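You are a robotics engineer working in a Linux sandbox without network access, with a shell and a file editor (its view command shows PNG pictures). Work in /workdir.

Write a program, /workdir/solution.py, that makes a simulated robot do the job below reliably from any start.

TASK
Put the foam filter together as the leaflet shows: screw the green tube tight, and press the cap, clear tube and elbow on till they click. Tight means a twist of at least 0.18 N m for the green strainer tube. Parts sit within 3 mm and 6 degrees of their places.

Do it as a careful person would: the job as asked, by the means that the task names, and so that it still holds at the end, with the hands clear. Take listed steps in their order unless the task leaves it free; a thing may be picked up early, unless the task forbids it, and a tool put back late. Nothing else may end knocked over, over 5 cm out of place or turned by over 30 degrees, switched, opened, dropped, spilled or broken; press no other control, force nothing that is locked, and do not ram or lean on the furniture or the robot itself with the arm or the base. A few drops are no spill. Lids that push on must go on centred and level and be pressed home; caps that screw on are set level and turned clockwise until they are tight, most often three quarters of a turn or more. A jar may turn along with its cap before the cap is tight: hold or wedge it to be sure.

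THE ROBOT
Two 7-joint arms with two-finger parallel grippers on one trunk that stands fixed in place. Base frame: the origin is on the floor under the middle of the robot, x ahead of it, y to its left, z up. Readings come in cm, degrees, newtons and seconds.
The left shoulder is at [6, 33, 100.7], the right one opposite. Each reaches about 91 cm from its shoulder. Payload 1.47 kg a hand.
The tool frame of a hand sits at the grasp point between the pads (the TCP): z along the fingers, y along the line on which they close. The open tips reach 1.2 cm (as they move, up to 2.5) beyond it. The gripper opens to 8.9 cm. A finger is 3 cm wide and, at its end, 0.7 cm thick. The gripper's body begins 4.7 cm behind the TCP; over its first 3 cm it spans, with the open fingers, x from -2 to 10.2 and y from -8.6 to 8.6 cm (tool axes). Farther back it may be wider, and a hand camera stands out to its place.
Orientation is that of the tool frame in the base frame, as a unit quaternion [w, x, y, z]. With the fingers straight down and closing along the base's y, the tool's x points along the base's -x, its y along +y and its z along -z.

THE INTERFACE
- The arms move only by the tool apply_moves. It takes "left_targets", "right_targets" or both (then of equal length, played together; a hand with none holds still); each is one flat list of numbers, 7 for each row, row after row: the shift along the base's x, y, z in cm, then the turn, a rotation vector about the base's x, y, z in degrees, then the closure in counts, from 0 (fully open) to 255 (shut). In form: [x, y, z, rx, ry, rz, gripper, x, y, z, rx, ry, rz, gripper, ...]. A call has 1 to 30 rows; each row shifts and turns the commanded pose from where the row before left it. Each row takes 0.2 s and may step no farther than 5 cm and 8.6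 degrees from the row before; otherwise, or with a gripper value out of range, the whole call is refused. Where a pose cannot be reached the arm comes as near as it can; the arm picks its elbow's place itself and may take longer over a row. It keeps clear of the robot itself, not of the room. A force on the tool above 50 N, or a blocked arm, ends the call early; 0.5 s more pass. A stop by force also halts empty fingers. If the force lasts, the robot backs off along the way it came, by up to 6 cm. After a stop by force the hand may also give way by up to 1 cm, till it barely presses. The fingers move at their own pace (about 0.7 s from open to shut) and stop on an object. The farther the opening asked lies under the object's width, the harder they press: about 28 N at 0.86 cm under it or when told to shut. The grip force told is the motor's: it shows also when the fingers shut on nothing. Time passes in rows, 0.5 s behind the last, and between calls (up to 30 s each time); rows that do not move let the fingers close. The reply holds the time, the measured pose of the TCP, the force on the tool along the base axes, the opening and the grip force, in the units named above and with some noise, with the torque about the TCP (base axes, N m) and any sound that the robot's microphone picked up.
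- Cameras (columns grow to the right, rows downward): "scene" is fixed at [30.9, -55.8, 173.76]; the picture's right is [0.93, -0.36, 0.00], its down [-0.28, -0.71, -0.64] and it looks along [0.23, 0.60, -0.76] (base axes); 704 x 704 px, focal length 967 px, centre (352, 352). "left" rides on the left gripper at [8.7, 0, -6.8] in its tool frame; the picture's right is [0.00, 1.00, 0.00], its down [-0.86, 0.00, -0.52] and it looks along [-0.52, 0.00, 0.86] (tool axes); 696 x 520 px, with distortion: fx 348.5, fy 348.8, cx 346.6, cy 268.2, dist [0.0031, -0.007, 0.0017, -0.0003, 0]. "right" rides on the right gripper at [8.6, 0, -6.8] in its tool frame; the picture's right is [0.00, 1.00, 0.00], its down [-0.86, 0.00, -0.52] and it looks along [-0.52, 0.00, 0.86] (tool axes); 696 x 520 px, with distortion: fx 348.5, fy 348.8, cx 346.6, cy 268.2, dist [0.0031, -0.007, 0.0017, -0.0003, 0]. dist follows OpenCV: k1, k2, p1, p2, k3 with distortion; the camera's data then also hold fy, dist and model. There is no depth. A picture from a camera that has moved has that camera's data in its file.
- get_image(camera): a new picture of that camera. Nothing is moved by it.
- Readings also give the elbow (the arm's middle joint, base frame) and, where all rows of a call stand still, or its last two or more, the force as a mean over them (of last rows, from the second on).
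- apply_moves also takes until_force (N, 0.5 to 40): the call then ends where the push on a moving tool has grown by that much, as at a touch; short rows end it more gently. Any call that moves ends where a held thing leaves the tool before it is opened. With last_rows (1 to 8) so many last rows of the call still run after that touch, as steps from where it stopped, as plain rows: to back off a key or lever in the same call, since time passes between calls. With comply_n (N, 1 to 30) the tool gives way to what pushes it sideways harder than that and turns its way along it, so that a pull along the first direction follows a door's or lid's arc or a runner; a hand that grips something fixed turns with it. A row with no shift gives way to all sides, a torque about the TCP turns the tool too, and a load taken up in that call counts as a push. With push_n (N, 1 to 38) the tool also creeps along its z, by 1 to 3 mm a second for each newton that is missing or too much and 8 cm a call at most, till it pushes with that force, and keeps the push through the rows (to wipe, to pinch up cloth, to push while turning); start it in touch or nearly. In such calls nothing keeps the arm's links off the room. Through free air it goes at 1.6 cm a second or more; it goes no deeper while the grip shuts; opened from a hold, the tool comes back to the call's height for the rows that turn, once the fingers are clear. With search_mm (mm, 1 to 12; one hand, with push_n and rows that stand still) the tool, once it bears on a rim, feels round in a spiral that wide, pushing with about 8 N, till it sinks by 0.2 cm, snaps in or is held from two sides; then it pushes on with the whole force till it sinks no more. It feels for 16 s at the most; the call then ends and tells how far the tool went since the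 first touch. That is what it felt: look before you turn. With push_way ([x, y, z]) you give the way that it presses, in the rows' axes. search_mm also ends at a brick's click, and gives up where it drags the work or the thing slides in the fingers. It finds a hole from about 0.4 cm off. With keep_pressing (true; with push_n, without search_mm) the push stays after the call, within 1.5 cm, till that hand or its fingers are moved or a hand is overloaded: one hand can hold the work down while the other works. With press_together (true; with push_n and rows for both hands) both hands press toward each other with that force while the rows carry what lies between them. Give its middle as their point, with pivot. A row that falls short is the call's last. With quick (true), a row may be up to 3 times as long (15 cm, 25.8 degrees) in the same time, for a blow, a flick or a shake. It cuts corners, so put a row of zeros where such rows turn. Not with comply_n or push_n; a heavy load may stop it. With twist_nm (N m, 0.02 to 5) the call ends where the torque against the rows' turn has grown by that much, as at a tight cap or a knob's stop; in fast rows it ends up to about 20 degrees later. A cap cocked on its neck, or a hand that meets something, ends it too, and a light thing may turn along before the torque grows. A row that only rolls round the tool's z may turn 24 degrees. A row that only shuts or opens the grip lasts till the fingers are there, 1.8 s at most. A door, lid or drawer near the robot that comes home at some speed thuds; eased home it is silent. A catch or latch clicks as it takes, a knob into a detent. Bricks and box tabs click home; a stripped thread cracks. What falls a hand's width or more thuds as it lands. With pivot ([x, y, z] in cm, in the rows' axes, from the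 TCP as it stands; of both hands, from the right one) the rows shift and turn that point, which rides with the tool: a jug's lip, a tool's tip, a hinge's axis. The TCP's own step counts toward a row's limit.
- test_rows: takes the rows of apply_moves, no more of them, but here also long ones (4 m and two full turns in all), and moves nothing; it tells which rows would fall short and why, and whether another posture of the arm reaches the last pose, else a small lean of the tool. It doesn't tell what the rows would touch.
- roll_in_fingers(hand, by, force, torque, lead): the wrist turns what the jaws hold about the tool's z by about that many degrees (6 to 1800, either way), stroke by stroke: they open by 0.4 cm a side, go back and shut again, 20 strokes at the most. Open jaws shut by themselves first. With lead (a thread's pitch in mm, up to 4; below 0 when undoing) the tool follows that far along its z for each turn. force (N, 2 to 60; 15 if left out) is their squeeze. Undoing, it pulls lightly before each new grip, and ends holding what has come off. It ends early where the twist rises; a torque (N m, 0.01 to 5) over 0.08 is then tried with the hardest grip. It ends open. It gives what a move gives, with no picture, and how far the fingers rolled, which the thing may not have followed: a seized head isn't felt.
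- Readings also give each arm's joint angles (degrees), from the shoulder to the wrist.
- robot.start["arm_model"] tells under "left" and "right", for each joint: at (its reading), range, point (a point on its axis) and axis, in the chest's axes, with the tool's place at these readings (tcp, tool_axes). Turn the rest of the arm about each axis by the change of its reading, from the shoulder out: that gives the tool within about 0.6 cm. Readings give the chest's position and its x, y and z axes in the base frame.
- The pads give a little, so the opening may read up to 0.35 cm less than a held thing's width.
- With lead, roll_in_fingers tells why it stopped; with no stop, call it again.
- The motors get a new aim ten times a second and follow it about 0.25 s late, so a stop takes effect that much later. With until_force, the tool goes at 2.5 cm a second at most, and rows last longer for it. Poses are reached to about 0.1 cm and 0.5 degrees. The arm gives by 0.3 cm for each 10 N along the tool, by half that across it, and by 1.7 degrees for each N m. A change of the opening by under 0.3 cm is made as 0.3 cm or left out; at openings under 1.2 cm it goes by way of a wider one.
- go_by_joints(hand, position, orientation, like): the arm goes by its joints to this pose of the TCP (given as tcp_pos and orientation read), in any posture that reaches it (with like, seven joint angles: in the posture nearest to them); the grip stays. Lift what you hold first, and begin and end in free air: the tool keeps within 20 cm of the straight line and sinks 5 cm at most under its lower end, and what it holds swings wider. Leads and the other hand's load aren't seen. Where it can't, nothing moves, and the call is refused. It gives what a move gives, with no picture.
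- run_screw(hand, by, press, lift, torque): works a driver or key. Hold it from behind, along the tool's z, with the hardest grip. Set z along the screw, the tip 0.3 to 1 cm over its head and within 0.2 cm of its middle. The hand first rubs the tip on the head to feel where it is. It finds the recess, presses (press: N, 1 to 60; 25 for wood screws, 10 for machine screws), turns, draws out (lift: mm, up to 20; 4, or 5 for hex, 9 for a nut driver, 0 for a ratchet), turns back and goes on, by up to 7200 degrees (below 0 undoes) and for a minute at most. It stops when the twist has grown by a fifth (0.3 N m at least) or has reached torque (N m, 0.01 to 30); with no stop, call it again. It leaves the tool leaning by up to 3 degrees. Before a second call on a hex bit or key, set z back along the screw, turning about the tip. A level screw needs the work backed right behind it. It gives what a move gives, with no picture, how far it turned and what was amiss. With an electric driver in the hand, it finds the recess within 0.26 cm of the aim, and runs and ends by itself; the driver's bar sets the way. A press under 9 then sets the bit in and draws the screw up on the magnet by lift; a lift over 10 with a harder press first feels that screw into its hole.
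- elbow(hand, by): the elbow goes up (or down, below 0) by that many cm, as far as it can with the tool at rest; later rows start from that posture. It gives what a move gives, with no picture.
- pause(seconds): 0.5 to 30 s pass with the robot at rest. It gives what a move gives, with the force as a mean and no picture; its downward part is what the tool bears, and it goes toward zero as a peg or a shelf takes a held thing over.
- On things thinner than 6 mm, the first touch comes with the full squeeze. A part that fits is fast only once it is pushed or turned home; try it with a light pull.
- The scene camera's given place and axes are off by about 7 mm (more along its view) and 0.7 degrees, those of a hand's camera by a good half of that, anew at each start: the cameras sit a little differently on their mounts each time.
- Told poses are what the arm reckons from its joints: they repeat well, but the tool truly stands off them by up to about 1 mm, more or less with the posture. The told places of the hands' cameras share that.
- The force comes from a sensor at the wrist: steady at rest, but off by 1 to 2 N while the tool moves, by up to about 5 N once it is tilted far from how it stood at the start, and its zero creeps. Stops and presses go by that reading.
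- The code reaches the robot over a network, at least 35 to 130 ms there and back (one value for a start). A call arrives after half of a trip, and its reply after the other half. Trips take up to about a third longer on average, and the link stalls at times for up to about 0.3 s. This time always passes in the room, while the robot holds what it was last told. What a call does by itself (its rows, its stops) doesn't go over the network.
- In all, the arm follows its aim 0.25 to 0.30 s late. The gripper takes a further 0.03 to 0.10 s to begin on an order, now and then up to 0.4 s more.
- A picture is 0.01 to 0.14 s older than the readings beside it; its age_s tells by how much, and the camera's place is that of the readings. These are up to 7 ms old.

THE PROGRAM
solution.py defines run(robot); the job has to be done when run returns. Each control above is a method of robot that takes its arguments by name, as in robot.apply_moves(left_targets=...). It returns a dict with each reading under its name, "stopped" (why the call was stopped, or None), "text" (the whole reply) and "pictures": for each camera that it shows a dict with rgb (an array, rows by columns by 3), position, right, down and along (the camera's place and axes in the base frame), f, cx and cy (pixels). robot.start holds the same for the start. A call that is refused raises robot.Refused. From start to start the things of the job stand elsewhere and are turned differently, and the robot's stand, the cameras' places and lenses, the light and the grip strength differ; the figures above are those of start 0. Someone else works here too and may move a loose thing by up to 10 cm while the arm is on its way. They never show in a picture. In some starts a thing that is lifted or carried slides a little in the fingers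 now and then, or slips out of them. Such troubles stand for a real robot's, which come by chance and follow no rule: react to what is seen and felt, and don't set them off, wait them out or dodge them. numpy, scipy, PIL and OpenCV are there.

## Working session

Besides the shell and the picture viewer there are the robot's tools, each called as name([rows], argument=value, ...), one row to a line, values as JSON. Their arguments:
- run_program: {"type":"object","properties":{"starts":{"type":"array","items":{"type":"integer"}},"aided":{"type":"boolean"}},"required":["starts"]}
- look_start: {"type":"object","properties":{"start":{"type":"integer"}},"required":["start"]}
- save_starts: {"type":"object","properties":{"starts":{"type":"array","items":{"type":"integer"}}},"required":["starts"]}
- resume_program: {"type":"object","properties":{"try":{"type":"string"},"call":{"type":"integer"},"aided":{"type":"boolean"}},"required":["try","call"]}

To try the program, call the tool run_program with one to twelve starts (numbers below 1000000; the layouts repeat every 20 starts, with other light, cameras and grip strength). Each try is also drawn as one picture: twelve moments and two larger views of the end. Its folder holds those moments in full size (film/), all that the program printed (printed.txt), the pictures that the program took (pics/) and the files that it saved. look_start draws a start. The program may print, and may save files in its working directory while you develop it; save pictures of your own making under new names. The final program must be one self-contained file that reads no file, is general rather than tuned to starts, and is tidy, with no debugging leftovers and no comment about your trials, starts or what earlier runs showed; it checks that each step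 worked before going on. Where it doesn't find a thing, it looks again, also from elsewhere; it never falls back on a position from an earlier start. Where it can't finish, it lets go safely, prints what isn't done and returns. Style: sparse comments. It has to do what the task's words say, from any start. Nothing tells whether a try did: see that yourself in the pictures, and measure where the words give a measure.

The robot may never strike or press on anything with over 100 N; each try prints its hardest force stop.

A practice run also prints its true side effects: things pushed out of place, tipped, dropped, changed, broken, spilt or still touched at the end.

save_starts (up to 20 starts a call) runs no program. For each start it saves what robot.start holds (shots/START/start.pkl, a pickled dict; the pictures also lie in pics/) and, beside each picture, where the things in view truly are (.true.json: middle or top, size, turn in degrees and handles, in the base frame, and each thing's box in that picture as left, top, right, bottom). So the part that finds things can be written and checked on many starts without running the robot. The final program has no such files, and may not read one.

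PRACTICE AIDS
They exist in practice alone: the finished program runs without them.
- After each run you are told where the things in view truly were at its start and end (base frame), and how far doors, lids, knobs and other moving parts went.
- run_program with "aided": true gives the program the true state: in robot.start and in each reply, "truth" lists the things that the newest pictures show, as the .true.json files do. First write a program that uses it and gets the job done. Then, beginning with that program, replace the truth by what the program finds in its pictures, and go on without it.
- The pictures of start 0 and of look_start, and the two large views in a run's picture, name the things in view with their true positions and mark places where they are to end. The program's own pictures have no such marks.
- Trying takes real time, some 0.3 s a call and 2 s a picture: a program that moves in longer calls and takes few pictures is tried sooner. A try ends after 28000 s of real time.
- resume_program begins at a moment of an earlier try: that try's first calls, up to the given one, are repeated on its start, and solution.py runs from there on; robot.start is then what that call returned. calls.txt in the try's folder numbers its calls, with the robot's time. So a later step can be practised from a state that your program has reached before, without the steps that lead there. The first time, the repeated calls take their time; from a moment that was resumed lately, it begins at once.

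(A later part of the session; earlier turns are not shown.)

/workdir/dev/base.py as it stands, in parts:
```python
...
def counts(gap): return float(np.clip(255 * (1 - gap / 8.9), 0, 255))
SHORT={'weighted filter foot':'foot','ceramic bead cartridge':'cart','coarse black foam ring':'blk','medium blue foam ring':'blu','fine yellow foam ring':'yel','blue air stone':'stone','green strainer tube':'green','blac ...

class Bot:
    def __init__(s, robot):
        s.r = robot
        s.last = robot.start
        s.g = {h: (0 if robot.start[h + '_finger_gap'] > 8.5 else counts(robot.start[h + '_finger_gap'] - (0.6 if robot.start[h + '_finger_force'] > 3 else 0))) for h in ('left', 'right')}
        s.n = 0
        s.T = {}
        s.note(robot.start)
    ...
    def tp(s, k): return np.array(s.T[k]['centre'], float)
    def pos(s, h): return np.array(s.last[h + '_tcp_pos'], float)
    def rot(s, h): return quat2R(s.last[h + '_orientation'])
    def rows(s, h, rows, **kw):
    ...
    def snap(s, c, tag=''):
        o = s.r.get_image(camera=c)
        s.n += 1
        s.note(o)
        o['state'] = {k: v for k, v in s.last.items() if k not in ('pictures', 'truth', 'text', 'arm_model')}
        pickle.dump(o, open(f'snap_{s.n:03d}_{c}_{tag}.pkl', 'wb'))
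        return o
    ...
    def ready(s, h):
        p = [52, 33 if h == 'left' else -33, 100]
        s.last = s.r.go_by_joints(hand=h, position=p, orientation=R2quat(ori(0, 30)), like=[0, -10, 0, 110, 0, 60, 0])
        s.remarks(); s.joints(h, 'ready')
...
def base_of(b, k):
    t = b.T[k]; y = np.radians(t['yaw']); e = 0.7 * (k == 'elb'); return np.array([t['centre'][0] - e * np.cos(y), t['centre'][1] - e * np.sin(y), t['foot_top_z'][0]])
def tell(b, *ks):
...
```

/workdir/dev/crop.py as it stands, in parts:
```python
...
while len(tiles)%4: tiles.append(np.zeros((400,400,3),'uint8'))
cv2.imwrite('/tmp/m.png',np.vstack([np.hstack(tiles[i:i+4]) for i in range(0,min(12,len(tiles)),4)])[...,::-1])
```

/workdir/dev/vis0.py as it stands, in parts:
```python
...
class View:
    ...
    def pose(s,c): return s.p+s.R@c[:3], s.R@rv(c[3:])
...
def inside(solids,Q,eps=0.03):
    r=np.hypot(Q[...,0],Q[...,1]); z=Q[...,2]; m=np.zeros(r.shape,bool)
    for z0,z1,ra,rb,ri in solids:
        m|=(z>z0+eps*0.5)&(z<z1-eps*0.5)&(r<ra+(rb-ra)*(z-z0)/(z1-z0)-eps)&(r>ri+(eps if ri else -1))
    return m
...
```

```bash
mkdir -p /workdir/src && cd /workdir && cat > src/a_geo.py <<'EOF'
"""Builds the foam filter. All lengths are in cm, angles in degrees, forces in N."""
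from collections import namedtuple

import cv2
import numpy as np
from scipy.spatial.distance import cdist
from scipy.spatial.transform import Rotation

UP = np.array([0., 0., 1.])
BENCH, TRAY = 75.0, 75.4
SHOULDER = {'left': np.array([6., 33., 100.7]), 'right': np.array([6., -33., 100.7])}
WIDEST = 8.9


def turn(vector):
    return Rotation.from_rotvec(np.radians(np.asarray(vector, float))).as_matrix()


def turn_vector(matrix):
    return np.degrees(Rotation.from_matrix(matrix).as_rotvec())


def spin(angle):
    return turn([0, 0, angle])


def unit(v):
    return v / np.maximum(np.linalg.norm(v, axis=-1, keepdims=True), 1e-9)


def bearing(v):
    return np.degrees(np.arctan2(v[1], v[0]))


def wrap(angle):
    return (angle + 180) % 360 - 180


def leaning(heading, lean):
    """Tool axes with the fingers leaning towards the heading and the camera on top."""
    return spin(heading) @ turn([0, -lean, 0]) @ np.diag([1., -1., -1.])


def finger_tip(gap):
    """How far the tips reach beyond the TCP; they swing on an arc."""
    return np.sqrt(5.5 ** 2 - (gap / 2 - 0.9) ** 2) - 3.0


def finger_corner(gap):
    """The lowest edge of the leaning fingers, in tool axes."""
    return np.array([-1.5, 0., finger_tip(gap)])


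# ---------------------------------------------------------------- shapes

Pipe = namedtuple('Pipe', 'start end radius bore rims wall')


def pipe(radius, start, end, bore=0., rims=(0, 1), wall=True):
    start, end = (np.array(e, float) if np.ndim(e) else e * UP for e in (start, end))
    return Pipe(start, end, radius, bore, rims, wall)


class Shape:
    """A part as a set of pipes, with sample points on its rims, walls and inside."""

    def __init__(self, tint, *pipes, round_=True, opaque=True):
        self.tint, self.round, self.opaque = tint, round_, opaque
        rims, walls, core, skin = [], [], [], []
        for p in pipes:
            length = np.linalg.norm(p.end - p.start)
            axis = (p.end - p.start) / length
            across = np.cross([0, 1, 0], axis)

            def circle(radius, share, count):
                a = (np.arange(count)[:, None] + 0.5) * 2 * np.pi / count
                out = np.cos(a) * across + np.sin(a) * np.cross(axis, across)
                return np.hstack([p.start + share * length * axis + radius * out, np.cross(axis, out)])

            for share in p.rims:
                rims += [circle(r, share, int(14 + 8 * r)) for r in (p.radius, p.bore) if r]
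            shares = (np.arange(int(length / 0.4) + 1) + 0.5) / (int(length / 0.4) + 1)
            if p.wall:
                walls += [[*(p.start + s * length * axis), *axis, p.radius] for s in shares]
            for s in shares[::3]:
                core.append(circle((p.radius + p.bore) / 2 if p.bore else 0.65 * p.radius, s, int(4 + 3 * p.radius)))
            skin += [circle(p.radius, s, int(6 + 4 * p.radius)) for s in np.linspace(0, 1, int(length) + 2)]
        self.rims, self.walls = np.vstack(rims), np.array(walls)
        self.core, self.skin = np.vstack(core)[:, :3], np.vstack(skin)[:, :3]
        self.starts = np.array([p.start for p in pipes])
        spans = np.array([p.end - p.start for p in pipes])
        self.axes, self.lengths = unit(spans), np.linalg.norm(spans, axis=1)
        self.radii, self.bores = np.array([(p.radius, p.bore) for p in pipes]).T
        self.height = self.skin[:, 2].max()

    def hides(self, points, eye, slack=0.04):
        """Which points have some of this shape between them and the eye."""
        ray = unit(eye - points)[:, None]
        rel = points[:, None] - self.starts
        z, dz = (rel * self.axes).sum(2), (ray * self.axes).sum(2)
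        a = np.maximum(1 - dz ** 2, 1e-9)
        b, c = (rel * ray).sum(2) - z * dz, (rel ** 2).sum(2) - z ** 2
        dz = np.where(abs(dz) < 1e-6, 1e-6, dz)

        def within(radius):
            root = np.sqrt(np.maximum(b ** 2 - a * (c - radius ** 2), 0))
            return (-b - root) / a, (-b + root) / a

        ends = (slack / 2 - z) / dz, (self.lengths - slack / 2 - z) / dz
        near, far = within(self.radii - slack)
        near = np.maximum(np.maximum(near, np.minimum(*ends)), 0)
        far = np.minimum(far, np.maximum(*ends))
        bore_near, bore_far = within(self.bores + slack)
        return ((near < far) & ((near < bore_near) | (far > bore_far))).any(1)


def foam(tint, height):
    return Shape(tint, pipe(2.78, 0, height, 1.24))


SHAPES = {
    'foot': Shape('grey', pipe(5.3, 0, 0.9), pipe(2.4, 0.9, 1.6, rims=(), wall=False), pipe(1.06, 2, 4.35),
                  pipe(0.88, 4.35, 4.55, rims=(), wall=False), pipe(0.49, 4.55, 5.8)),
    'cartridge': Shape('beads', pipe(2.8, 0, 2.6, 1.12)),
    'green tube': Shape('green', pipe(1.89, 0, 0.75), pipe(1.185, 0.75, 7.35, 0.82, rims=(1,))),
    'black ring': foam('dark', 2.2),
    'blue ring': foam('blue', 1.8),
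    'yellow ring': foam('yellow', 1.6),
    'air stone': Shape('blue', pipe(0.71, 0, 3)),
    'cap': Shape('dark', pipe(2.29, 0, 1.3), pipe(2.1, 1.3, 1.5, rims=(), wall=False), pipe(0.68, 1.5, 2.4)),
    'clear tube': Shape('pale', pipe(0.89, 0, 6), opaque=False),
    'elbow': Shape('dark', pipe(1.2, 0, 1.2), pipe(0.95, 1.2, 1.7, rims=(1,)),
                   pipe(0.95, 1.7, (0.1, 0, 2.1), rims=()), pipe(0.95, (0.1, 0, 2.1), (0.6, 0, 2.65), rims=()),
                   pipe(0.95, (0.6, 0, 2.65), (1.1, 0, 2.75), rims=()),
                   pipe(0.95, (1.1, 0, 2.75), (2.6, 0, 2.75), rims=(1,)), round_=False),
}


class Body:
    """A part somewhere: the middle of its underside and its axes."""

    def __init__(self, name, place, axes=np.eye(3), squash=np.eye(3)):
        self.name, self.shape = name, SHAPES[name]
        self.place, self.axes, self.squash = np.array(place, float), np.array(axes), squash

    def moved(self, shift=(0, 0, 0), rotation=np.eye(3), about=None):
        about = self.place if about is None else about
        return Body(self.name, about + rotation @ (self.place - about) + shift, rotation @ self.axes, self.squash)

    def world(self, points):
        return self.place + points @ (self.axes @ self.squash).T

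    def local(self, points):
        return (points - self.place) @ np.linalg.inv(self.axes @ self.squash).T

    def middle(self):
        return self.world(self.shape.height / 2 * UP)

    def skin(self):
        return self.world(self.shape.skin)

    def tilt(self):
        return np.degrees(np.arccos(np.clip(self.axes[2, 2], -1, 1)))

    def heading(self):
        return bearing(self.axes[:, 0])
EOF
cat > src/b_vis.py <<'EOF'


# ---------------------------------------------------------------- seeing

def ramp(x, low, high):
    return np.clip((x - low) / (high - low), 0, 1)


def sample(image, uv):
    return cv2.remap(image, np.ascontiguousarray(uv, np.float32), None, cv2.INTER_LINEAR)


class View:
    """One picture of a hand's camera. mount is that camera's shift and turn off its told place."""

    def __init__(self, picture, mount, tcp, tool, gap):
        self.mount, self.told = mount, np.array(picture['position'], float)
        u, _, vt = np.linalg.svd(np.column_stack([picture[k] for k in ('right', 'down', 'along')]))
        self.told_axes = u @ vt
        self.focal = np.array([picture['f'], picture.get('fy', picture['f'])])
        self.centre = np.array([picture['cx'], picture['cy']]) - 0.5
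        self.distortion = picture.get('dist', np.zeros(5))
        self.locate_eye()
        rgb = picture['rgb'].astype(np.float32)
        self.image = cv2.GaussianBlur(rgb, (0, 0), 0.7)
        self.free = self.beside_fingers(tcp, tool, gap)
        self.field = self.edge_field(rgb) * self.free[..., None]
        self.tints = {}

    def locate_eye(self):
        self.eye = self.told + self.told_axes @ self.mount[:3]
        self.axes = self.told_axes @ turn(self.mount[3:])

    def project(self, points):
        local = (points - self.eye) @ self.axes
        x, y = np.moveaxis(np.clip(local[..., :2] / np.maximum(local[..., 2:], 0.5), -2, 2), -1, 0)
        k1, k2, p1, p2, k3 = self.distortion
        r2 = x * x + y * y
        g = 1 + r2 * (k1 + r2 * (k2 + r2 * k3))
        bent = [x * g + 2 * p1 * x * y + p2 * (r2 + 2 * x * x), y * g + p1 * (r2 + 2 * y * y) + 2 * p2 * x * y]
        return np.stack(bent, -1) * self.focal + self.centre

    def beside_fingers(self, tcp, tool, gap):
        free = np.ones(self.image.shape[:2], np.float32)
        inner, tip = gap / 2 - 0.08, finger_tip(gap) + 0.1
        pad = [(1.6, inner, tip), (1.6, inner + 0.9, tip), (1.6, inner, tip - 3.9), (1.6, inner + 0.9, tip - 3.9)]
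        back = [(1.2, inner + 1.6, tip - 0.8), (1.2, inner + 1.9, tip - 4), (1.6, inner + 0.2, tip - 4)]
        link = [(1.7, inner + 0.2, tip - 3.2), (1.7, inner + 2.4, tip - 3.2), (1.7, 0.9, -6), (1.7, inner + 3.5, -6)]
        for piece in (pad, back, link):
            for side in (1, -1):
                corners = np.vstack([np.array(piece) * [face, side, 1] for face in (1, -1)])
                hull = cv2.convexHull(self.project(tcp + corners @ tool.T).astype(np.int32))
                cv2.fillConvexPoly(free, hull, 0)
        free[:4], free[-4:], free[:, :4], free[:, -4:] = 0, 0, 0, 0
        return free

    @staticmethod
    def edge_field(rgb):
        """Edge direction as a doubled angle, of length near 1 on any edge that stands out of the grain."""
        soft = cv2.GaussianBlur(rgb, (0, 0), 1.0)
        gx, gy = cv2.Sobel(soft, cv2.CV_32F, 1, 0), cv2.Sobel(soft, cv2.CV_32F, 0, 1)
        xx, yy, xy = (gx * gx).sum(2), (gy * gy).sum(2), (gx * gy).sum(2)
        level = cv2.dilate(xx + yy, np.ones((5, 5))) + 6 * np.percentile(xx + yy, 30) + 20
        return 1.4 * cv2.GaussianBlur(np.dstack([xx - yy, 2 * xy]) / level[..., None], (0, 0), 0.7).astype(np.float32)

    def tint(self, name):
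        """How well each pixel suits a part's colour, 0 to 1."""
        if not self.tints:
            soft = cv2.GaussianBlur(self.image, (0, 0), 1.0)
            r, g, b = np.moveaxis(soft / (soft.sum(2, keepdims=True) + 15), 2, 0)
            light = soft.mean(2) / max(np.percentile(soft.mean(2), 95), 120)
            plain = ramp(np.maximum(abs(r - b), abs(2 * g - r - b)), 0.16, 0.09)
            orange = ramp(r - g, 0.035, 0.07) * ramp(g - b, 0, 0.02)
            self.tints = {
                'yellow': ramp(g - b, 0.11, 0.17) * ramp(r - g, -0.04, 0),
                'blue': ramp(b - r, 0.11, 0.2) * ramp(b - g, 0, 0.04),
                'green': ramp(g - np.maximum(r, b), 0.02, 0.07),
                'dark': plain * ramp(light, 0.6, 0.45),
                'grey': plain * ramp(light, 0.15, 0.3),
                'pale': np.ones_like(light),
                'beads': ramp(cv2.GaussianBlur(orange, (0, 0), 4), 0.02, 0.2) * ramp(light, 0.15, 0.3),
            }
        return self.tints[name]

    def outline(self, body, others):
        """The body's edge points in sight, their pixels and the edge normals there."""
        shape, eye = body.shape, body.local(self.eye)
        centre, axis, radius = shape.walls[:, :3], shape.walls[:, 3:6], shape.walls[:, 6:]
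        towards = eye - centre - ((eye - centre) * axis).sum(1, keepdims=True) * axis
        cos = radius / np.maximum(np.linalg.norm(towards, axis=1, keepdims=True), 1e-6)
        front, side = cos * unit(towards), np.sqrt(np.maximum(1 - cos ** 2, 0)) * np.cross(axis, unit(towards))
        walls = [np.hstack([centre + radius * (front + s * side), axis])[cos[:, 0] < 0.6] for s in (1, -1)]
        edges = np.vstack([shape.rims, *walls])
        if shape.opaque:
            edges = edges[~shape.hides(edges[:, :3], eye)]
        edges = edges[~self.covered(body.world(edges[:, :3]), body, others)]
        uv = self.project(body.world(edges[:, :3]))
        along = unit(self.project(body.world(edges[:, :3] + 0.01 * edges[:, 3:])) - uv)
        return edges[:, :3], uv, along[:, ::-1] * [1, -1]

    def covered(self, points, body, others):
        hidden = np.zeros(len(points), bool)
        for other in others:
            if other.name != body.name and other.shape.opaque:
                rays = unit(np.array([other.middle(), body.middle()]) - self.eye)
                if rays[0] @ rays[1] > 0.85:
                    hidden |= other.shape.hides(other.local(points), other.local(self.eye))
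        return hidden

    def scan(self, bodies, others, ways, spans):
        """Best score, and its shift, for the bodies moved together along two ways."""
        everything = [*bodies, *others]
        outlines = [self.outline(b, everything) for b in bodies]
        points = np.vstack([b.world(o[0]) for b, o in zip(bodies, outlines)])
        normals = np.vstack([o[2] for o in outlines])
        if len(points) < 10:
            return -1, np.zeros(3)
        every = max(1, len(points) // 70)
        points, (nx, ny) = points[::every], normals[::every].T

        def slopes(p):
            return np.stack([(self.project(p + 0.05 * w) - self.project(p)) / 0.05 for w in ways], 1)

        paces = np.linalg.norm(slopes(points), axis=2).max(0)
        steps = [np.linspace(-s, s, 2 * int(s * pace / 1.5) + 3) for s, pace in zip(spans, paces)]
        grid = np.stack(np.meshgrid(*steps), -1).reshape(-1, 2).astype(np.float32)

        def swept(image, p):
            return sample(image, self.project(p).astype(np.float32)[:, None] + grid @ slopes(p).astype(np.float32))

        field = swept(self.field, points)
        score = ((nx * nx - ny * ny) @ field[..., 0] + (2 * nx * ny) @ field[..., 1]) / len(points)
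        tints = [swept(np.maximum(self.tint(b.shape.tint), 0.6 - self.free), core)
                 for b in bodies for core in [self.core(b, everything)] if len(core)]
        if tints:
            score *= np.vstack(tints).mean(0)
        return score.max(), grid[score.argmax()] @ np.array(ways)

    def core(self, body, others):
        points = body.world(body.shape.core)
        return points[~self.covered(points, body, others)]

    def rate(self, body, others=()):
        """How much of the body is in the picture, and how well its edges and colour agree there."""
        _, uv, normals = self.outline(body, others)
        seen = sample(self.free, uv[None])[0] > 0.99 if len(uv) else []
        if np.sum(seen) < 8:
            return Rating(0., 0., 0.)
        (nx, ny), field = normals[seen].T, sample(self.field, uv[None, seen])[0]
        edges = np.mean((nx * nx - ny * ny) * field[:, 0] + 2 * nx * ny * field[:, 1])
        core = self.project(np.vstack([self.core(body, others), body.skin()[:1]]))[None]
        free = sample(self.free, core)[0, :-1]
        colour = (sample(self.tint(body.shape.tint), core)[0, :-1] @ free + 0.7) / (free.sum() + 1)
        return Rating(float(np.mean(seen)), float(edges), float(colour))

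    def marks(self, body, others, reach):
        """The picture's edges within reach (pixels) of the body's outline."""
        points, uv, normals = self.outline(body, others)
        if not len(points):
            return Marks(self, body, points, uv, normals, np.zeros(0))
        steps = np.arange(-reach - 1, reach + 1.01, 0.5)
        line = uv[:, None] + steps[:, None] * normals[:, None]
        along = (normals[:, ::-1] * [1, -1])[:, None]
        profile = sum(cv2.remap(self.image, (line + a * along).astype(np.float32), None, cv2.INTER_CUBIC)
                      for a in (-1, 0, 1)) / 3
        slope = np.linalg.norm(profile[:, 2:] - profile[:, :-2], axis=2)
        before, here, after = slope[:, :-2], slope[:, 1:-1], slope[:, 2:]
        merit = np.sqrt(here) * np.exp(-0.5 * (steps[2:-2] / reach) ** 2) * ((here >= before) & (here >= after))
        best = np.arange(len(points)), merit.argmax(1)
        before, here, after = before[best], here[best], after[best]
        offset = steps[2:-2][best[1]] + 0.25 * (before - after) / np.minimum(before - 2 * here + after, -1e-6)
        good = (merit[best] > 0) & (sample(self.free, uv[None])[0] > 0.99)
        found = uv + np.clip(offset, -reach, reach)[:, None] * normals
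        return Marks(self, body, points[good], found[good], normals[good], ramp(here[good], 1.5, 10))


Rating = namedtuple('Rating', 'share edges colour')
Marks = namedtuple('Marks', 'view body points uv normals weights')


class Play:
    """Bodies that may move as one, by about so many cm and degrees along and about the frame's axes."""

    def __init__(self, bodies, spread, frame=np.eye(3)):
        self.bodies, self.spread, self.frame = bodies, np.array(spread, float), frame
        self.about, self.gone = bodies[0].middle(), np.zeros(6)

    def move(self, step):
        shift, rotation = self.frame @ step[:3], turn(self.frame @ step[3:])
        for body in self.bodies:
            moved = body.moved(shift, rotation, self.about)
            body.place, body.axes = moved.place, moved.axes
        self.about, self.gone = self.about + shift, self.gone + step


MOUNT_SPREAD = np.array([0.5, 0.5, 0.5, 0.5, 0.5, 0.5])


def adjust(marks, plays, scale, mount=None):
    """One robust least-squares step that lays the outlines on the marks; may also correct a camera's mount."""
    size = 6 * len(plays) + 6
    spread = np.concatenate([p.spread for p in plays] + [MOUNT_SPREAD])
    gone = np.concatenate([p.gone for p in plays] + [np.zeros(6) if mount is None else mount])
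    normal, gradient = np.diag(spread ** -2), gone / spread ** 2
    for view, body, points, uv, normals, weights in marks:
        points = body.world(points)
        local = (points - view.eye) @ view.axes
        miss = ((view.project(points) - uv) * normals).sum(1)
        pull = normals * view.focal / local[:, 2:]
        pull = np.column_stack([pull, -(pull * local[:, :2]).sum(1) / local[:, 2]])
        rows = np.zeros((len(points), size))
        for i, play in enumerate(plays):
            if body in play.bodies:
                push = pull @ view.axes.T
                lever = np.radians(np.cross(points - play.about, push))
                rows[:, 6 * i:6 * i + 6] = np.hstack([push @ play.frame, lever @ play.frame])
        if mount is not None:
            rows[:, -6:] = np.hstack([-pull, np.radians(np.cross(pull, local))])
        weights = weights / (1 + (miss / scale) ** 2) / 2
        normal += rows.T @ (rows * weights[:, None])
        gradient += rows.T @ (weights * miss)
    step = -np.linalg.solve(normal, gradient)
    for i, play in enumerate(plays):
        play.move(step[6 * i:6 * i + 6])
    if mount is not None:
        mount += step[-6:]
        for view in {m.view for m in marks}:
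            view.locate_eye()


def refine(views, plays, others=(), reaches=(3.5, 2.5, 2, 1.5), mount=None):
    bodies = [b for p in plays for b in p.bodies]
    for reach in reaches:
        marks = [v.marks(b, [*bodies, *others], reach) for v in views for b in bodies]
        for _ in range(2):
            adjust(marks, plays, reach / 3, mount)


LEVEL = np.eye(3)[:2]
STANDING = (1, 1, 0.01, 0.05, 0.05, 10)


def merit(rating):
    return rating.edges * rating.colour * ramp(rating.share, 0.2, 0.7)


def best_match(view, seeds, others, spans, spread=STANDING, frame=np.eye(3), ways=LEVEL, keep=3):
    """Searches round each seed; gives the best fitted body and its rating."""
    scans = sorted(((*view.scan([s], others, ways, spans), s) for s in seeds), key=lambda s: -s[0])
    found = []
    for _, shift, seed in scans[:keep]:
        body = seed.moved(shift)
        free = np.array(spread, float)
        if body.shape.round and body.tilt() < 45:
            free[5] = 0.01
        refine([view], [Play([body], free, frame)], others)
        found.append((body, view.rate(body, others)))
    return max(found, key=lambda f: merit(f[1]), default=(None, Rating(0., 0., 0.)))


def sweep(view, poses, others, around, radius):
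    """Looks for a part in each of these poses all over the bench within radius of a place."""
    span = 0.06 * (view.eye[2] - BENCH)
    steps = np.arange(-radius, radius + span, 2 * span)
    places = np.array([(around[0] + x, around[1] + y, poses[0].middle()[2]) for x in steps for y in steps])
    size = int(2 * span * view.focal[0] / (view.eye[2] - BENCH)) + 9
    coloured = cv2.dilate(view.tint(poses[0].shape.tint) * view.free, np.ones((size, size)))
    places = places[sample(coloured, view.project(places)[None])[0] > 0.5]
    seeds = [pose.moved([*(place - pose.middle())[:2], 0]) for place in places for pose in poses]
    return best_match(view, seeds, others, (span, span), keep=6)
EOF
cat > dev/off.py <<'EOF'
import sys,glob,pickle,time,numpy as np,cv2
exec(open('/workdir/src/a_geo.py').read()+open('/workdir/src/b_vis.py').read())
NAMES={'weighted filter foot':'foot','ceramic bead cartridge':'cartridge','coarse black foam ring':'black ring','medium blue foam ring':'blue ring','fine yellow foam ring':'yellow ring','blue air stone':'air stone','green strainer tube':'green tube','black filter cap':'cap','clear lift tube':'clear tube','black outlet elbow':'elbow'}
np.set_printoptions(precision=2,suppress=True,linewidth=200)
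def tbody(t):
    k=NAMES[t['name']]; y=t['yaw'] if k in('elbow','cap') else 0
    p=np.array([*t['centre'][:2],t['foot_top_z'][0]])
    if k=='elbow': p-=spin(y)@[0.7,0,0]
    return Body(k,p,spin(y))
def load(f,mounts=None):
    o=pickle.load(open(f,'rb')); cam,P=list(o['pictures'].items())[0]; st=o['state']; q=st[cam+'_orientation']
    v=View(P,np.zeros(6) if mounts is None else mounts[cam],np.array(st[cam+'_tcp_pos']),Rotation.from_quat([*q[1:],q[0]]).as_matrix(),st[cam+'_finger_gap'])
    v.cam=cam; v.f=f; v.rgb=P['rgb']; v.st=st; v.tcp=np.array(st[cam+'_tcp_pos']); v.tool=Rotation.from_quat([*q[1:],q[0]]).as_matrix(); v.gap=st[cam+'_finger_gap']
    v.truth={NAMES[t['name']]:tbody(t) for t in o.get('truth',[]) if t['name'] in NAMES}; v.raw=o.get('truth',[])
    return v
def tile(v,bodies,others=(),n=400,text='',gam=.7,pad=10):
    U=np.vstack([v.outline(b,[*bodies,*others])[1] for b in bodies]); c=(U.max(0)+U.min(0))/2; h=(U.max(0)-U.min(0)).max()/2+pad; sc=n/2/h
    M=np.array([[sc,0,n/2-sc*c[0]],[0,sc,n/2-sc*c[1]]])
    t=cv2.warpAffine(v.rgb,M,(n,n),flags=cv2.INTER_CUBIC); t=(255*(t/255.)**gam).astype('uint8')
    fr=cv2.warpAffine(v.free,M,(n,n))>.5; e=cv2.Canny(fr.astype('uint8')*255,50,100)>0; t[e]=(0,255,255)
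    for u in U: cv2.circle(t,tuple(np.round((u-c)*sc+n/2).astype(int)),1,(255,0,0),-1)
    cv2.putText(t,text,(2,14),0,.45,(255,0,255)); return t
def sheet(tiles,cols=4,out='/tmp/m.png'):
    tiles=list(tiles)
    while len(tiles)%cols: tiles.append(np.zeros_like(tiles[0]))
    cv2.imwrite(out,np.vstack([np.hstack(tiles[i:i+cols]) for i in range(0,len(tiles),cols)])[...,::-1])
EOF
cat > /tmp/t1.py <<'EOF'
exec(open('/workdir/dev/off.py').read())
tiles=[]
for d in sorted(glob.glob('runs/010_*')):
    for f in sorted(glob.glob(d+'/*survey*')):
        v=load(f); found=[]
        names=['foot','cartridge','black ring','blue ring','yellow ring'] if v.cam=='left' else ['green tube','air stone','cap','elbow','clear tube']
        for k in names:
            t=time.time()
            poses=[Body(k,[0,0,BENCH if k=='foot' else TRAY],spin(a)) for a in (range(0,360,30) if k=='elbow' else [0])]
            b,r=sweep(v,poses,found,[62,20 if v.cam=='left' else -20],28)
            T=v.truth.get(k)
            print(d[9:],k,np.array(r),(b.place-T.place) if T else None,'%.0f'%(b.heading()-T.heading()) if k=='elbow' and T else '','%.1fs'%(time.time()-t))
            found.append(b); tiles.append(tile(v,[b],n=190,text=k))
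sheet(tiles,10)
EOF
python3 /tmp/t1.py
```

```text
start1 foot [1.   0.64 0.97] [ 0.37 -1.06  0.  ]  0.4s
start1 cartridge [1.   0.78 0.99] [  2.48 -10.84  -0.  ]  0.3s
start1 black ring [1.   0.8  0.99] [ 0.01 -0.94  0.  ]  0.3s
start1 blue ring [1.   0.96 0.99] [-0.11 -0.91  0.  ]  0.0s
start1 yellow ring [1.   1.09 0.7 ] [ 0.03 -0.77 -0.  ]  0.1s
start1 green tube [1.   0.76 0.99] [-0.4  -0.01 -0.  ]  0.1s
start1 air stone [1.   0.79 0.91] [-0.35 -0.09 -0.  ]  0.0s
start1 cap [0.84 0.58 0.99] [-0.2  -0.43 -0.  ]  0.3s
start1 elbow [1.   0.61 0.99] [-0.34 -0.21 -0.  ] -0 3.4s
start1 clear tube [1.   1.05 0.93] [-0.81 12.21  0.  ]  0.4s
start11 foot [1.   0.72 0.9 ] [-0.47 -0.06  0.  ]  0.4s
start11 cartridge [1.   0.72 0.99] [ -0.51 -10.51  -0.  ]  0.2s
start11 black ring [1.   0.72 0.99] [-0.42  0.06  0.  ]  0.4s
start11 blue ring [1.   0.89 0.99] [-0.42  0.12  0.  ]  0.1s
start11 yellow ring [1.   0.68 0.18] [ 0.68  0.26 -0.  ]  0.1s
start11 green tube [1.   0.72 0.99] [ 0.1  -0.32 -0.  ]  0.1s
start11 air stone [1.   0.7  0.98] [ 0.15 -0.33  0.  ]  0.0s
start11 cap [1.   0.61 0.99] [ 0.12 -0.34 -0.  ]  0.4s
start11 elbow [1.   0.59 0.98] [ 0.07 -0.3  -0.  ] 0 3.6s
start11 clear tube [1.   0.43 0.99] [-4.88  8.35 -0.  ]  0.4s
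start14 foot [1.   0.68 0.97] [ 0.6  0.  -0. ]  0.4s
start14 cartridge [1.   0.62 0.99] [  1.56 -10.04  -0.  ]  0.3s
start14 black ring [0.53 0.74 0.98] [ 0.89 -0.12 -0.  ]  0.3s
start14 blue ring [1.   0.91 0.99] [ 0.93 -0.24 -0.  ]  0.1s
start14 yellow ring [1.   1.07 0.7 ] [ 0.77 -0.1  -0.  ]  0.1s
start14 green tube [1.   0.72 0.99] [-0.21 -0.34 -0.  ]  0.1s
start14 air stone [1.   0.73 0.77] [-0.16 -0.24 -0.  ]  0.0s
start14 cap [1.   0.6  0.99] [ 0.03 -0.31 -0.  ]  0.3s
start14 elbow [1.   0.53 0.99] [-0.12 -0.15 -0.  ] 2 3.2s
start14 clear tube [1.   0.9  0.99] [-0.1 11.4 -0. ]  0.3s
start16 foot [1.   0.77 0.99] [0.17 0.73 0.  ]  0.4s
start16 cartridge [1.   0.62 0.72] [0.22 0.73 0.  ]  0.2s
start16 black ring [1.   0.85 0.99] [ 0.15  0.64 -0.  ]  0.3s
start16 blue ring [1.   0.94 0.99] [ 0.08  0.69 -0.  ]  0.1s
start16 yellow ring [1.   1.   0.99] [0.07 0.78 0.  ]  0.1s
start16 green tube [1.   0.77 0.99] [0.04 0.04 0.  ]  0.1s
start16 air stone [1.   0.69 0.98] [-0.06 -0.12 -0.  ]  0.0s
start16 cap [1.   0.62 0.99] [-0.12 -0.07 -0.  ]  0.3s
start16 elbow [1.   0.65 0.99] [-0.14 -0.21 -0.  ] -0 3.5s
start16 clear tube [1.   0.56 0.99] [ 6.62 25.5   0.  ]  0.4s
start2 foot [1.   0.42 0.97] [-0.58  0.93 -0.  ]  0.4s
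start2 cartridge [1.   0.55 0.99] [-0.68 -9.94 -0.  ]  0.2s
start2 black ring [1.   0.68 0.99] [-0.23  0.18 -0.  ]  0.3s
start2 blue ring [1.   0.87 0.99] [-0.27 -0.1  -0.  ]  0.0s
start2 yellow ring [1.   0.87 0.7 ] [-0.61  0.3  -0.  ]  0.1s
start2 green tube [1.   0.76 0.99] [ 0.42  0.23 -0.  ]  0.1s
start2 air stone [1.   0.72 0.98] [0.4  0.19 0.  ]  0.0s
start2 cap [1.   0.64 0.99] [ 0.32  0.21 -0.  ]  0.3s
start2 elbow [1.   0.67 0.99] [ 0.35  0.13 -0.  ] 0 3.2s
start2 clear tube [1.   0.65 0.98] [-9.87  0.33 -0.  ]  0.4s
start9 foot [0.61 0.81 0.99] [-0.01  0.35  0.  ]  0.4s
start9 cartridge [1.   0.62 0.91] [-0.1   0.15  0.  ]  0.2s
start9 black ring [1.   0.88 0.99] [-0.08  0.29 -0.  ]  0.3s
start9 blue ring [1.   0.99 0.99] [ 0.01  0.25 -0.  ]  0.1s
start9 yellow ring [1.   0.98 0.99] [-0.03  0.32 -0.  ]  0.1s
start9 green tube [1.   0.82 0.99] [ 0.06  0.19 -0.  ]  0.1s
start9 air stone [1.   0.69 0.98] [0.07 0.11 0.  ]  0.0s
start9 cap [1.   0.69 0.99] [ 0.02  0.25 -0.  ]  0.3s
start9 elbow [1.   0.58 0.99] [-0.05  0.13 -0.  ] 1 3.6s
start9 clear tube [1.   0.98 0.99] [ 0.82 11.75 -0.  ]  0.4s
```

View /tmp/m.png

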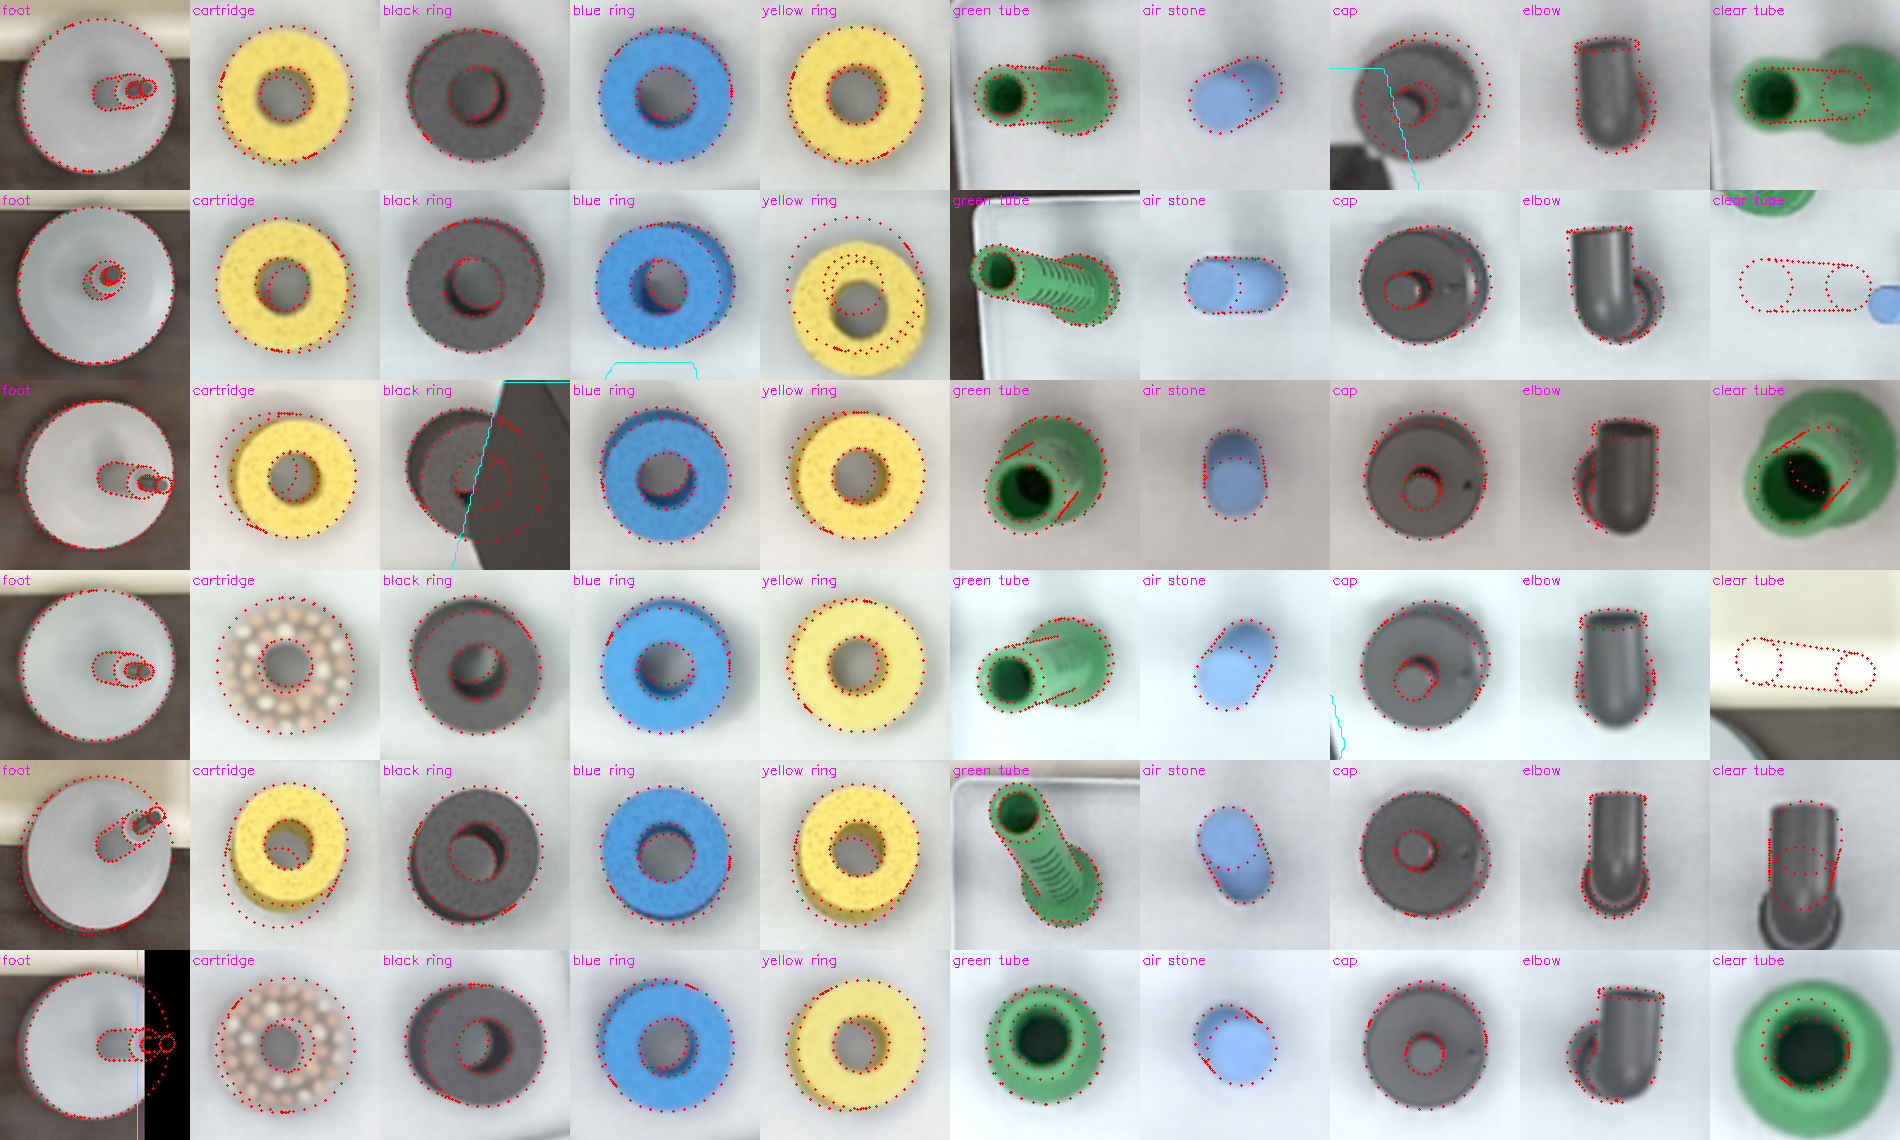

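```bash
cd /workdir && cat >> dev/off.py <<'EOF'
def calib_truth(views,mount,names=None):
    """bundle adjustment, seeded from the truth"""
    B={}
    for v in views:
        for k,b in v.truth.items():
            if k not in('clear tube',) and (names is None or k in names): B.setdefault(k,b.moved())
    marks=[]
    for v in views:
        for k,b in B.items():
            others=list(B.values())
            if v.rate(b,others).share<.6 or np.linalg.norm(b.place-v.eye)>52: continue
            f,r=best_match(v,[b],others,(1.6,1.6),(1,1,.5,.05,.05,10))
            if merit(r)>.4: marks.append(v.marks(f,others,2)._replace(body=b))
    plays=[Play([b],(1,1,.01,.05,.05,10 if not b.shape.round else .01)) for b in B.values()]
    for s in (20,8,3,1.5,1): adjust(marks,plays,s,mount)
    refine(views,plays,reaches=(2,1.5,1.5),mount=mount)
    return B
EOF
cat > /tmp/t2.py <<'EOF'
exec(open('/workdir/dev/off.py').read())
tiles=[]; out={}
for d in sorted(glob.glob('runs/010_*')):
    M={'left':np.zeros(6),'right':np.zeros(6)}; out[d]=M
    for h in M:
        V=[load(f,M) for f in sorted(glob.glob(d+f'/snap*{h}*')) if 'hand' not in f]
        B=calib_truth(V,M[h]); T={}
        for v in V: T.update(v.truth)
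        print(d,h,M[h],{k[:5]:(b.place-T[k].place)[:2].round(2).tolist() for k,b in B.items()})
        if h=='right':
            for v in V[:3]:
                c=T['clear tube']; b,r=best_match(v,[c],[],(.2,.2)); t=tile(v,[b],n=210,text='%.2f'%r.edges,gam=1.5); 
                tiles.append(t); tiles.append(tile(v,[b],n=210,gam=1.5)); 
                U=v.outline(b,[])[1]; cc=(U.max(0)+U.min(0))/2; hh=(U.max(0)-U.min(0)).max()/2+10; sc=105/hh
                im=cv2.warpAffine(v.rgb,np.array([[sc,0,105-sc*cc[0]],[0,sc,105-sc*cc[1]]]),(210,210),flags=cv2.INTER_CUBIC).astype(float)
                tiles[-1]=np.clip((im-np.median(im))*3+150,0,255).astype('uint8')
pickle.dump(out,open('/tmp/mounts.pkl','wb'))
sheet(tiles,6)
EOF
python3 /tmp/t2.py
```

```text
runs/010_start1 left [-0.45 -0.06  0.17  0.03 -0.55  0.67] {'foot': [0.06, -0.07], 'cartr': [0.08, -0.09], 'black': [0.02, -0.04], 'blue ': [0.02, -0.04], 'yello': [0.02, -0.03], 'air s': [0.05, 0.13], 'green': [0.0, -0.09], 'cap': [0.28, 0.93], 'elbow': [0.0, 0.0]}
runs/010_start1 right [-0.22 -0.46  0.15 -0.31  0.27  0.51] {'foot': [0.06, -0.05], 'cartr': [0.03, -0.01], 'black': [0.04, -0.08], 'blue ': [0.04, 0.04], 'yello': [0.02, -0.09], 'air s': [-0.01, -0.07], 'green': [-0.02, -0.07], 'cap': [-0.03, -0.01], 'elbow': [0.02, -0.09]}
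runs/010_start11 left [-0.03 -0.31  0.2   0.01  0.12 -0.13] {'foot': [-0.16, -0.06], 'cartr': [-0.12, -0.0], 'black': [-0.09, -0.04], 'blue ': [-0.12, -0.06], 'yello': [-0.1, -0.03], 'air s': [0.0, 0.0], 'green': [-0.18, -0.03], 'cap': [-0.18, 0.03], 'elbow': [0.0, 0.0]}
runs/010_start11 right [ 0.07 -0.07  0.01  0.01 -0.37 -0.33] {'foot': [0.04, 0.05], 'cartr': [-0.03, 0.14], 'black': [0.04, 0.01], 'blue ': [-0.03, 0.01], 'yello': [0.04, 0.07], 'air s': [0.12, -0.06], 'green': [0.06, -0.02], 'cap': [0.07, -0.06], 'elbow': [0.11, -0.13]}
runs/010_start14 left [-0.11  0.5  -0.61 -0.53 -0.38 -0.24] {'foot': [-0.15, 0.01], 'cartr': [-0.06, -0.02], 'black': [-0.09, 0.04], 'blue ': [-0.14, 0.01], 'yello': [-0.12, 0.01], 'air s': [-0.08, -0.06], 'green': [-0.11, 0.11], 'cap': [-0.07, 0.16], 'elbow': [-0.13, -0.03]}
runs/010_start14 right [-0.25 -0.14 -0.68  0.18  0.01 -0.2 ] {'foot': [-0.02, -0.06], 'cartr': [0.09, -0.13], 'black': [0.07, -0.09], 'blue ': [0.02, -0.05], 'yello': [0.02, -0.15], 'air s': [0.04, -0.02], 'green': [0.02, -0.02], 'cap': [0.04, -0.03], 'elbow': [0.04, -0.04]}
runs/010_start16 left [ 0.45 -0.14  0.2  -0.34  0.32  0.24] {'foot': [-0.05, 0.06], 'cartr': [-0.06, 0.08], 'black': [0.01, 0.03], 'blue ': [0.01, 0.04], 'yello': [-0.08, 0.14], 'air s': [-0.02, -0.19], 'green': [0.03, 0.03], 'cap': [0.01, -0.0], 'elbow': [0.0, 0.0]}
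runs/010_start16 right [-0.45  0.15  0.61  0.01  0.38  0.33] {'foot': [-0.12, 0.02], 'cartr': [-0.13, -0.08], 'black': [-0.02, -0.15], 'blue ': [-0.03, -0.07], 'yello': [-0.15, -0.03], 'air s': [-0.06, 0.01], 'green': [-0.02, 0.06], 'cap': [-0.0, 0.01], 'elbow': [-0.07, 0.05]}
runs/010_start2 left [-0.13  0.39 -1.13  0.18  0.17  0.07] {'foot': [-0.2, -0.05], 'cartr': [-0.16, -0.06], 'black': [-0.15, -0.04], 'blue ': [-0.13, -0.06], 'yello': [-0.18, -0.06], 'air s': [0.06, -0.09], 'green': [-0.21, -0.03], 'cap': [-0.16, 0.07], 'elbow': [0.0, 0.0]}
runs/010_start2 right [ 0.02  0.25  0.25 -0.15  0.18  0.21] {'foot': [-0.09, 0.0], 'cartr': [-0.09, -0.02], 'black': [-0.08, -0.08], 'blue ': [0.0, 0.0], 'yello': [-0.13, -0.11], 'air s': [-0.05, -0.05], 'green': [-0.04, -0.06], 'cap': [-0.03, -0.04], 'elbow': [-0.06, -0.04]}
runs/010_start9 left [ 0.32 -0.26 -0.05 -0.16  0.1   0.1 ] {'foot': [0.06, -0.16], 'cartr': [0.08, -0.15], 'black': [0.02, -0.15], 'blue ': [0.12, -0.18], 'yello': [0.09, -0.14], 'air s': [0.09, -0.35], 'green': [0.05, -0.17], 'cap': [0.08, -0.05], 'elbow': [0.0, 0.0]}
runs/010_start9 right [-0.06 -0.16  0.33 -0.36  0.36  0.24] {'foot': [-0.01, -0.0], 'cartr': [0.02, -0.06], 'black': [-0.02, -0.08], 'blue ': [0.07, -0.02], 'yello': [0.01, -0.1], 'air s': [-0.02, -0.02], 'green': [-0.07, -0.0], 'cap': [-0.04, 0.07], 'elbow': [-0.11, 0.04]}
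```

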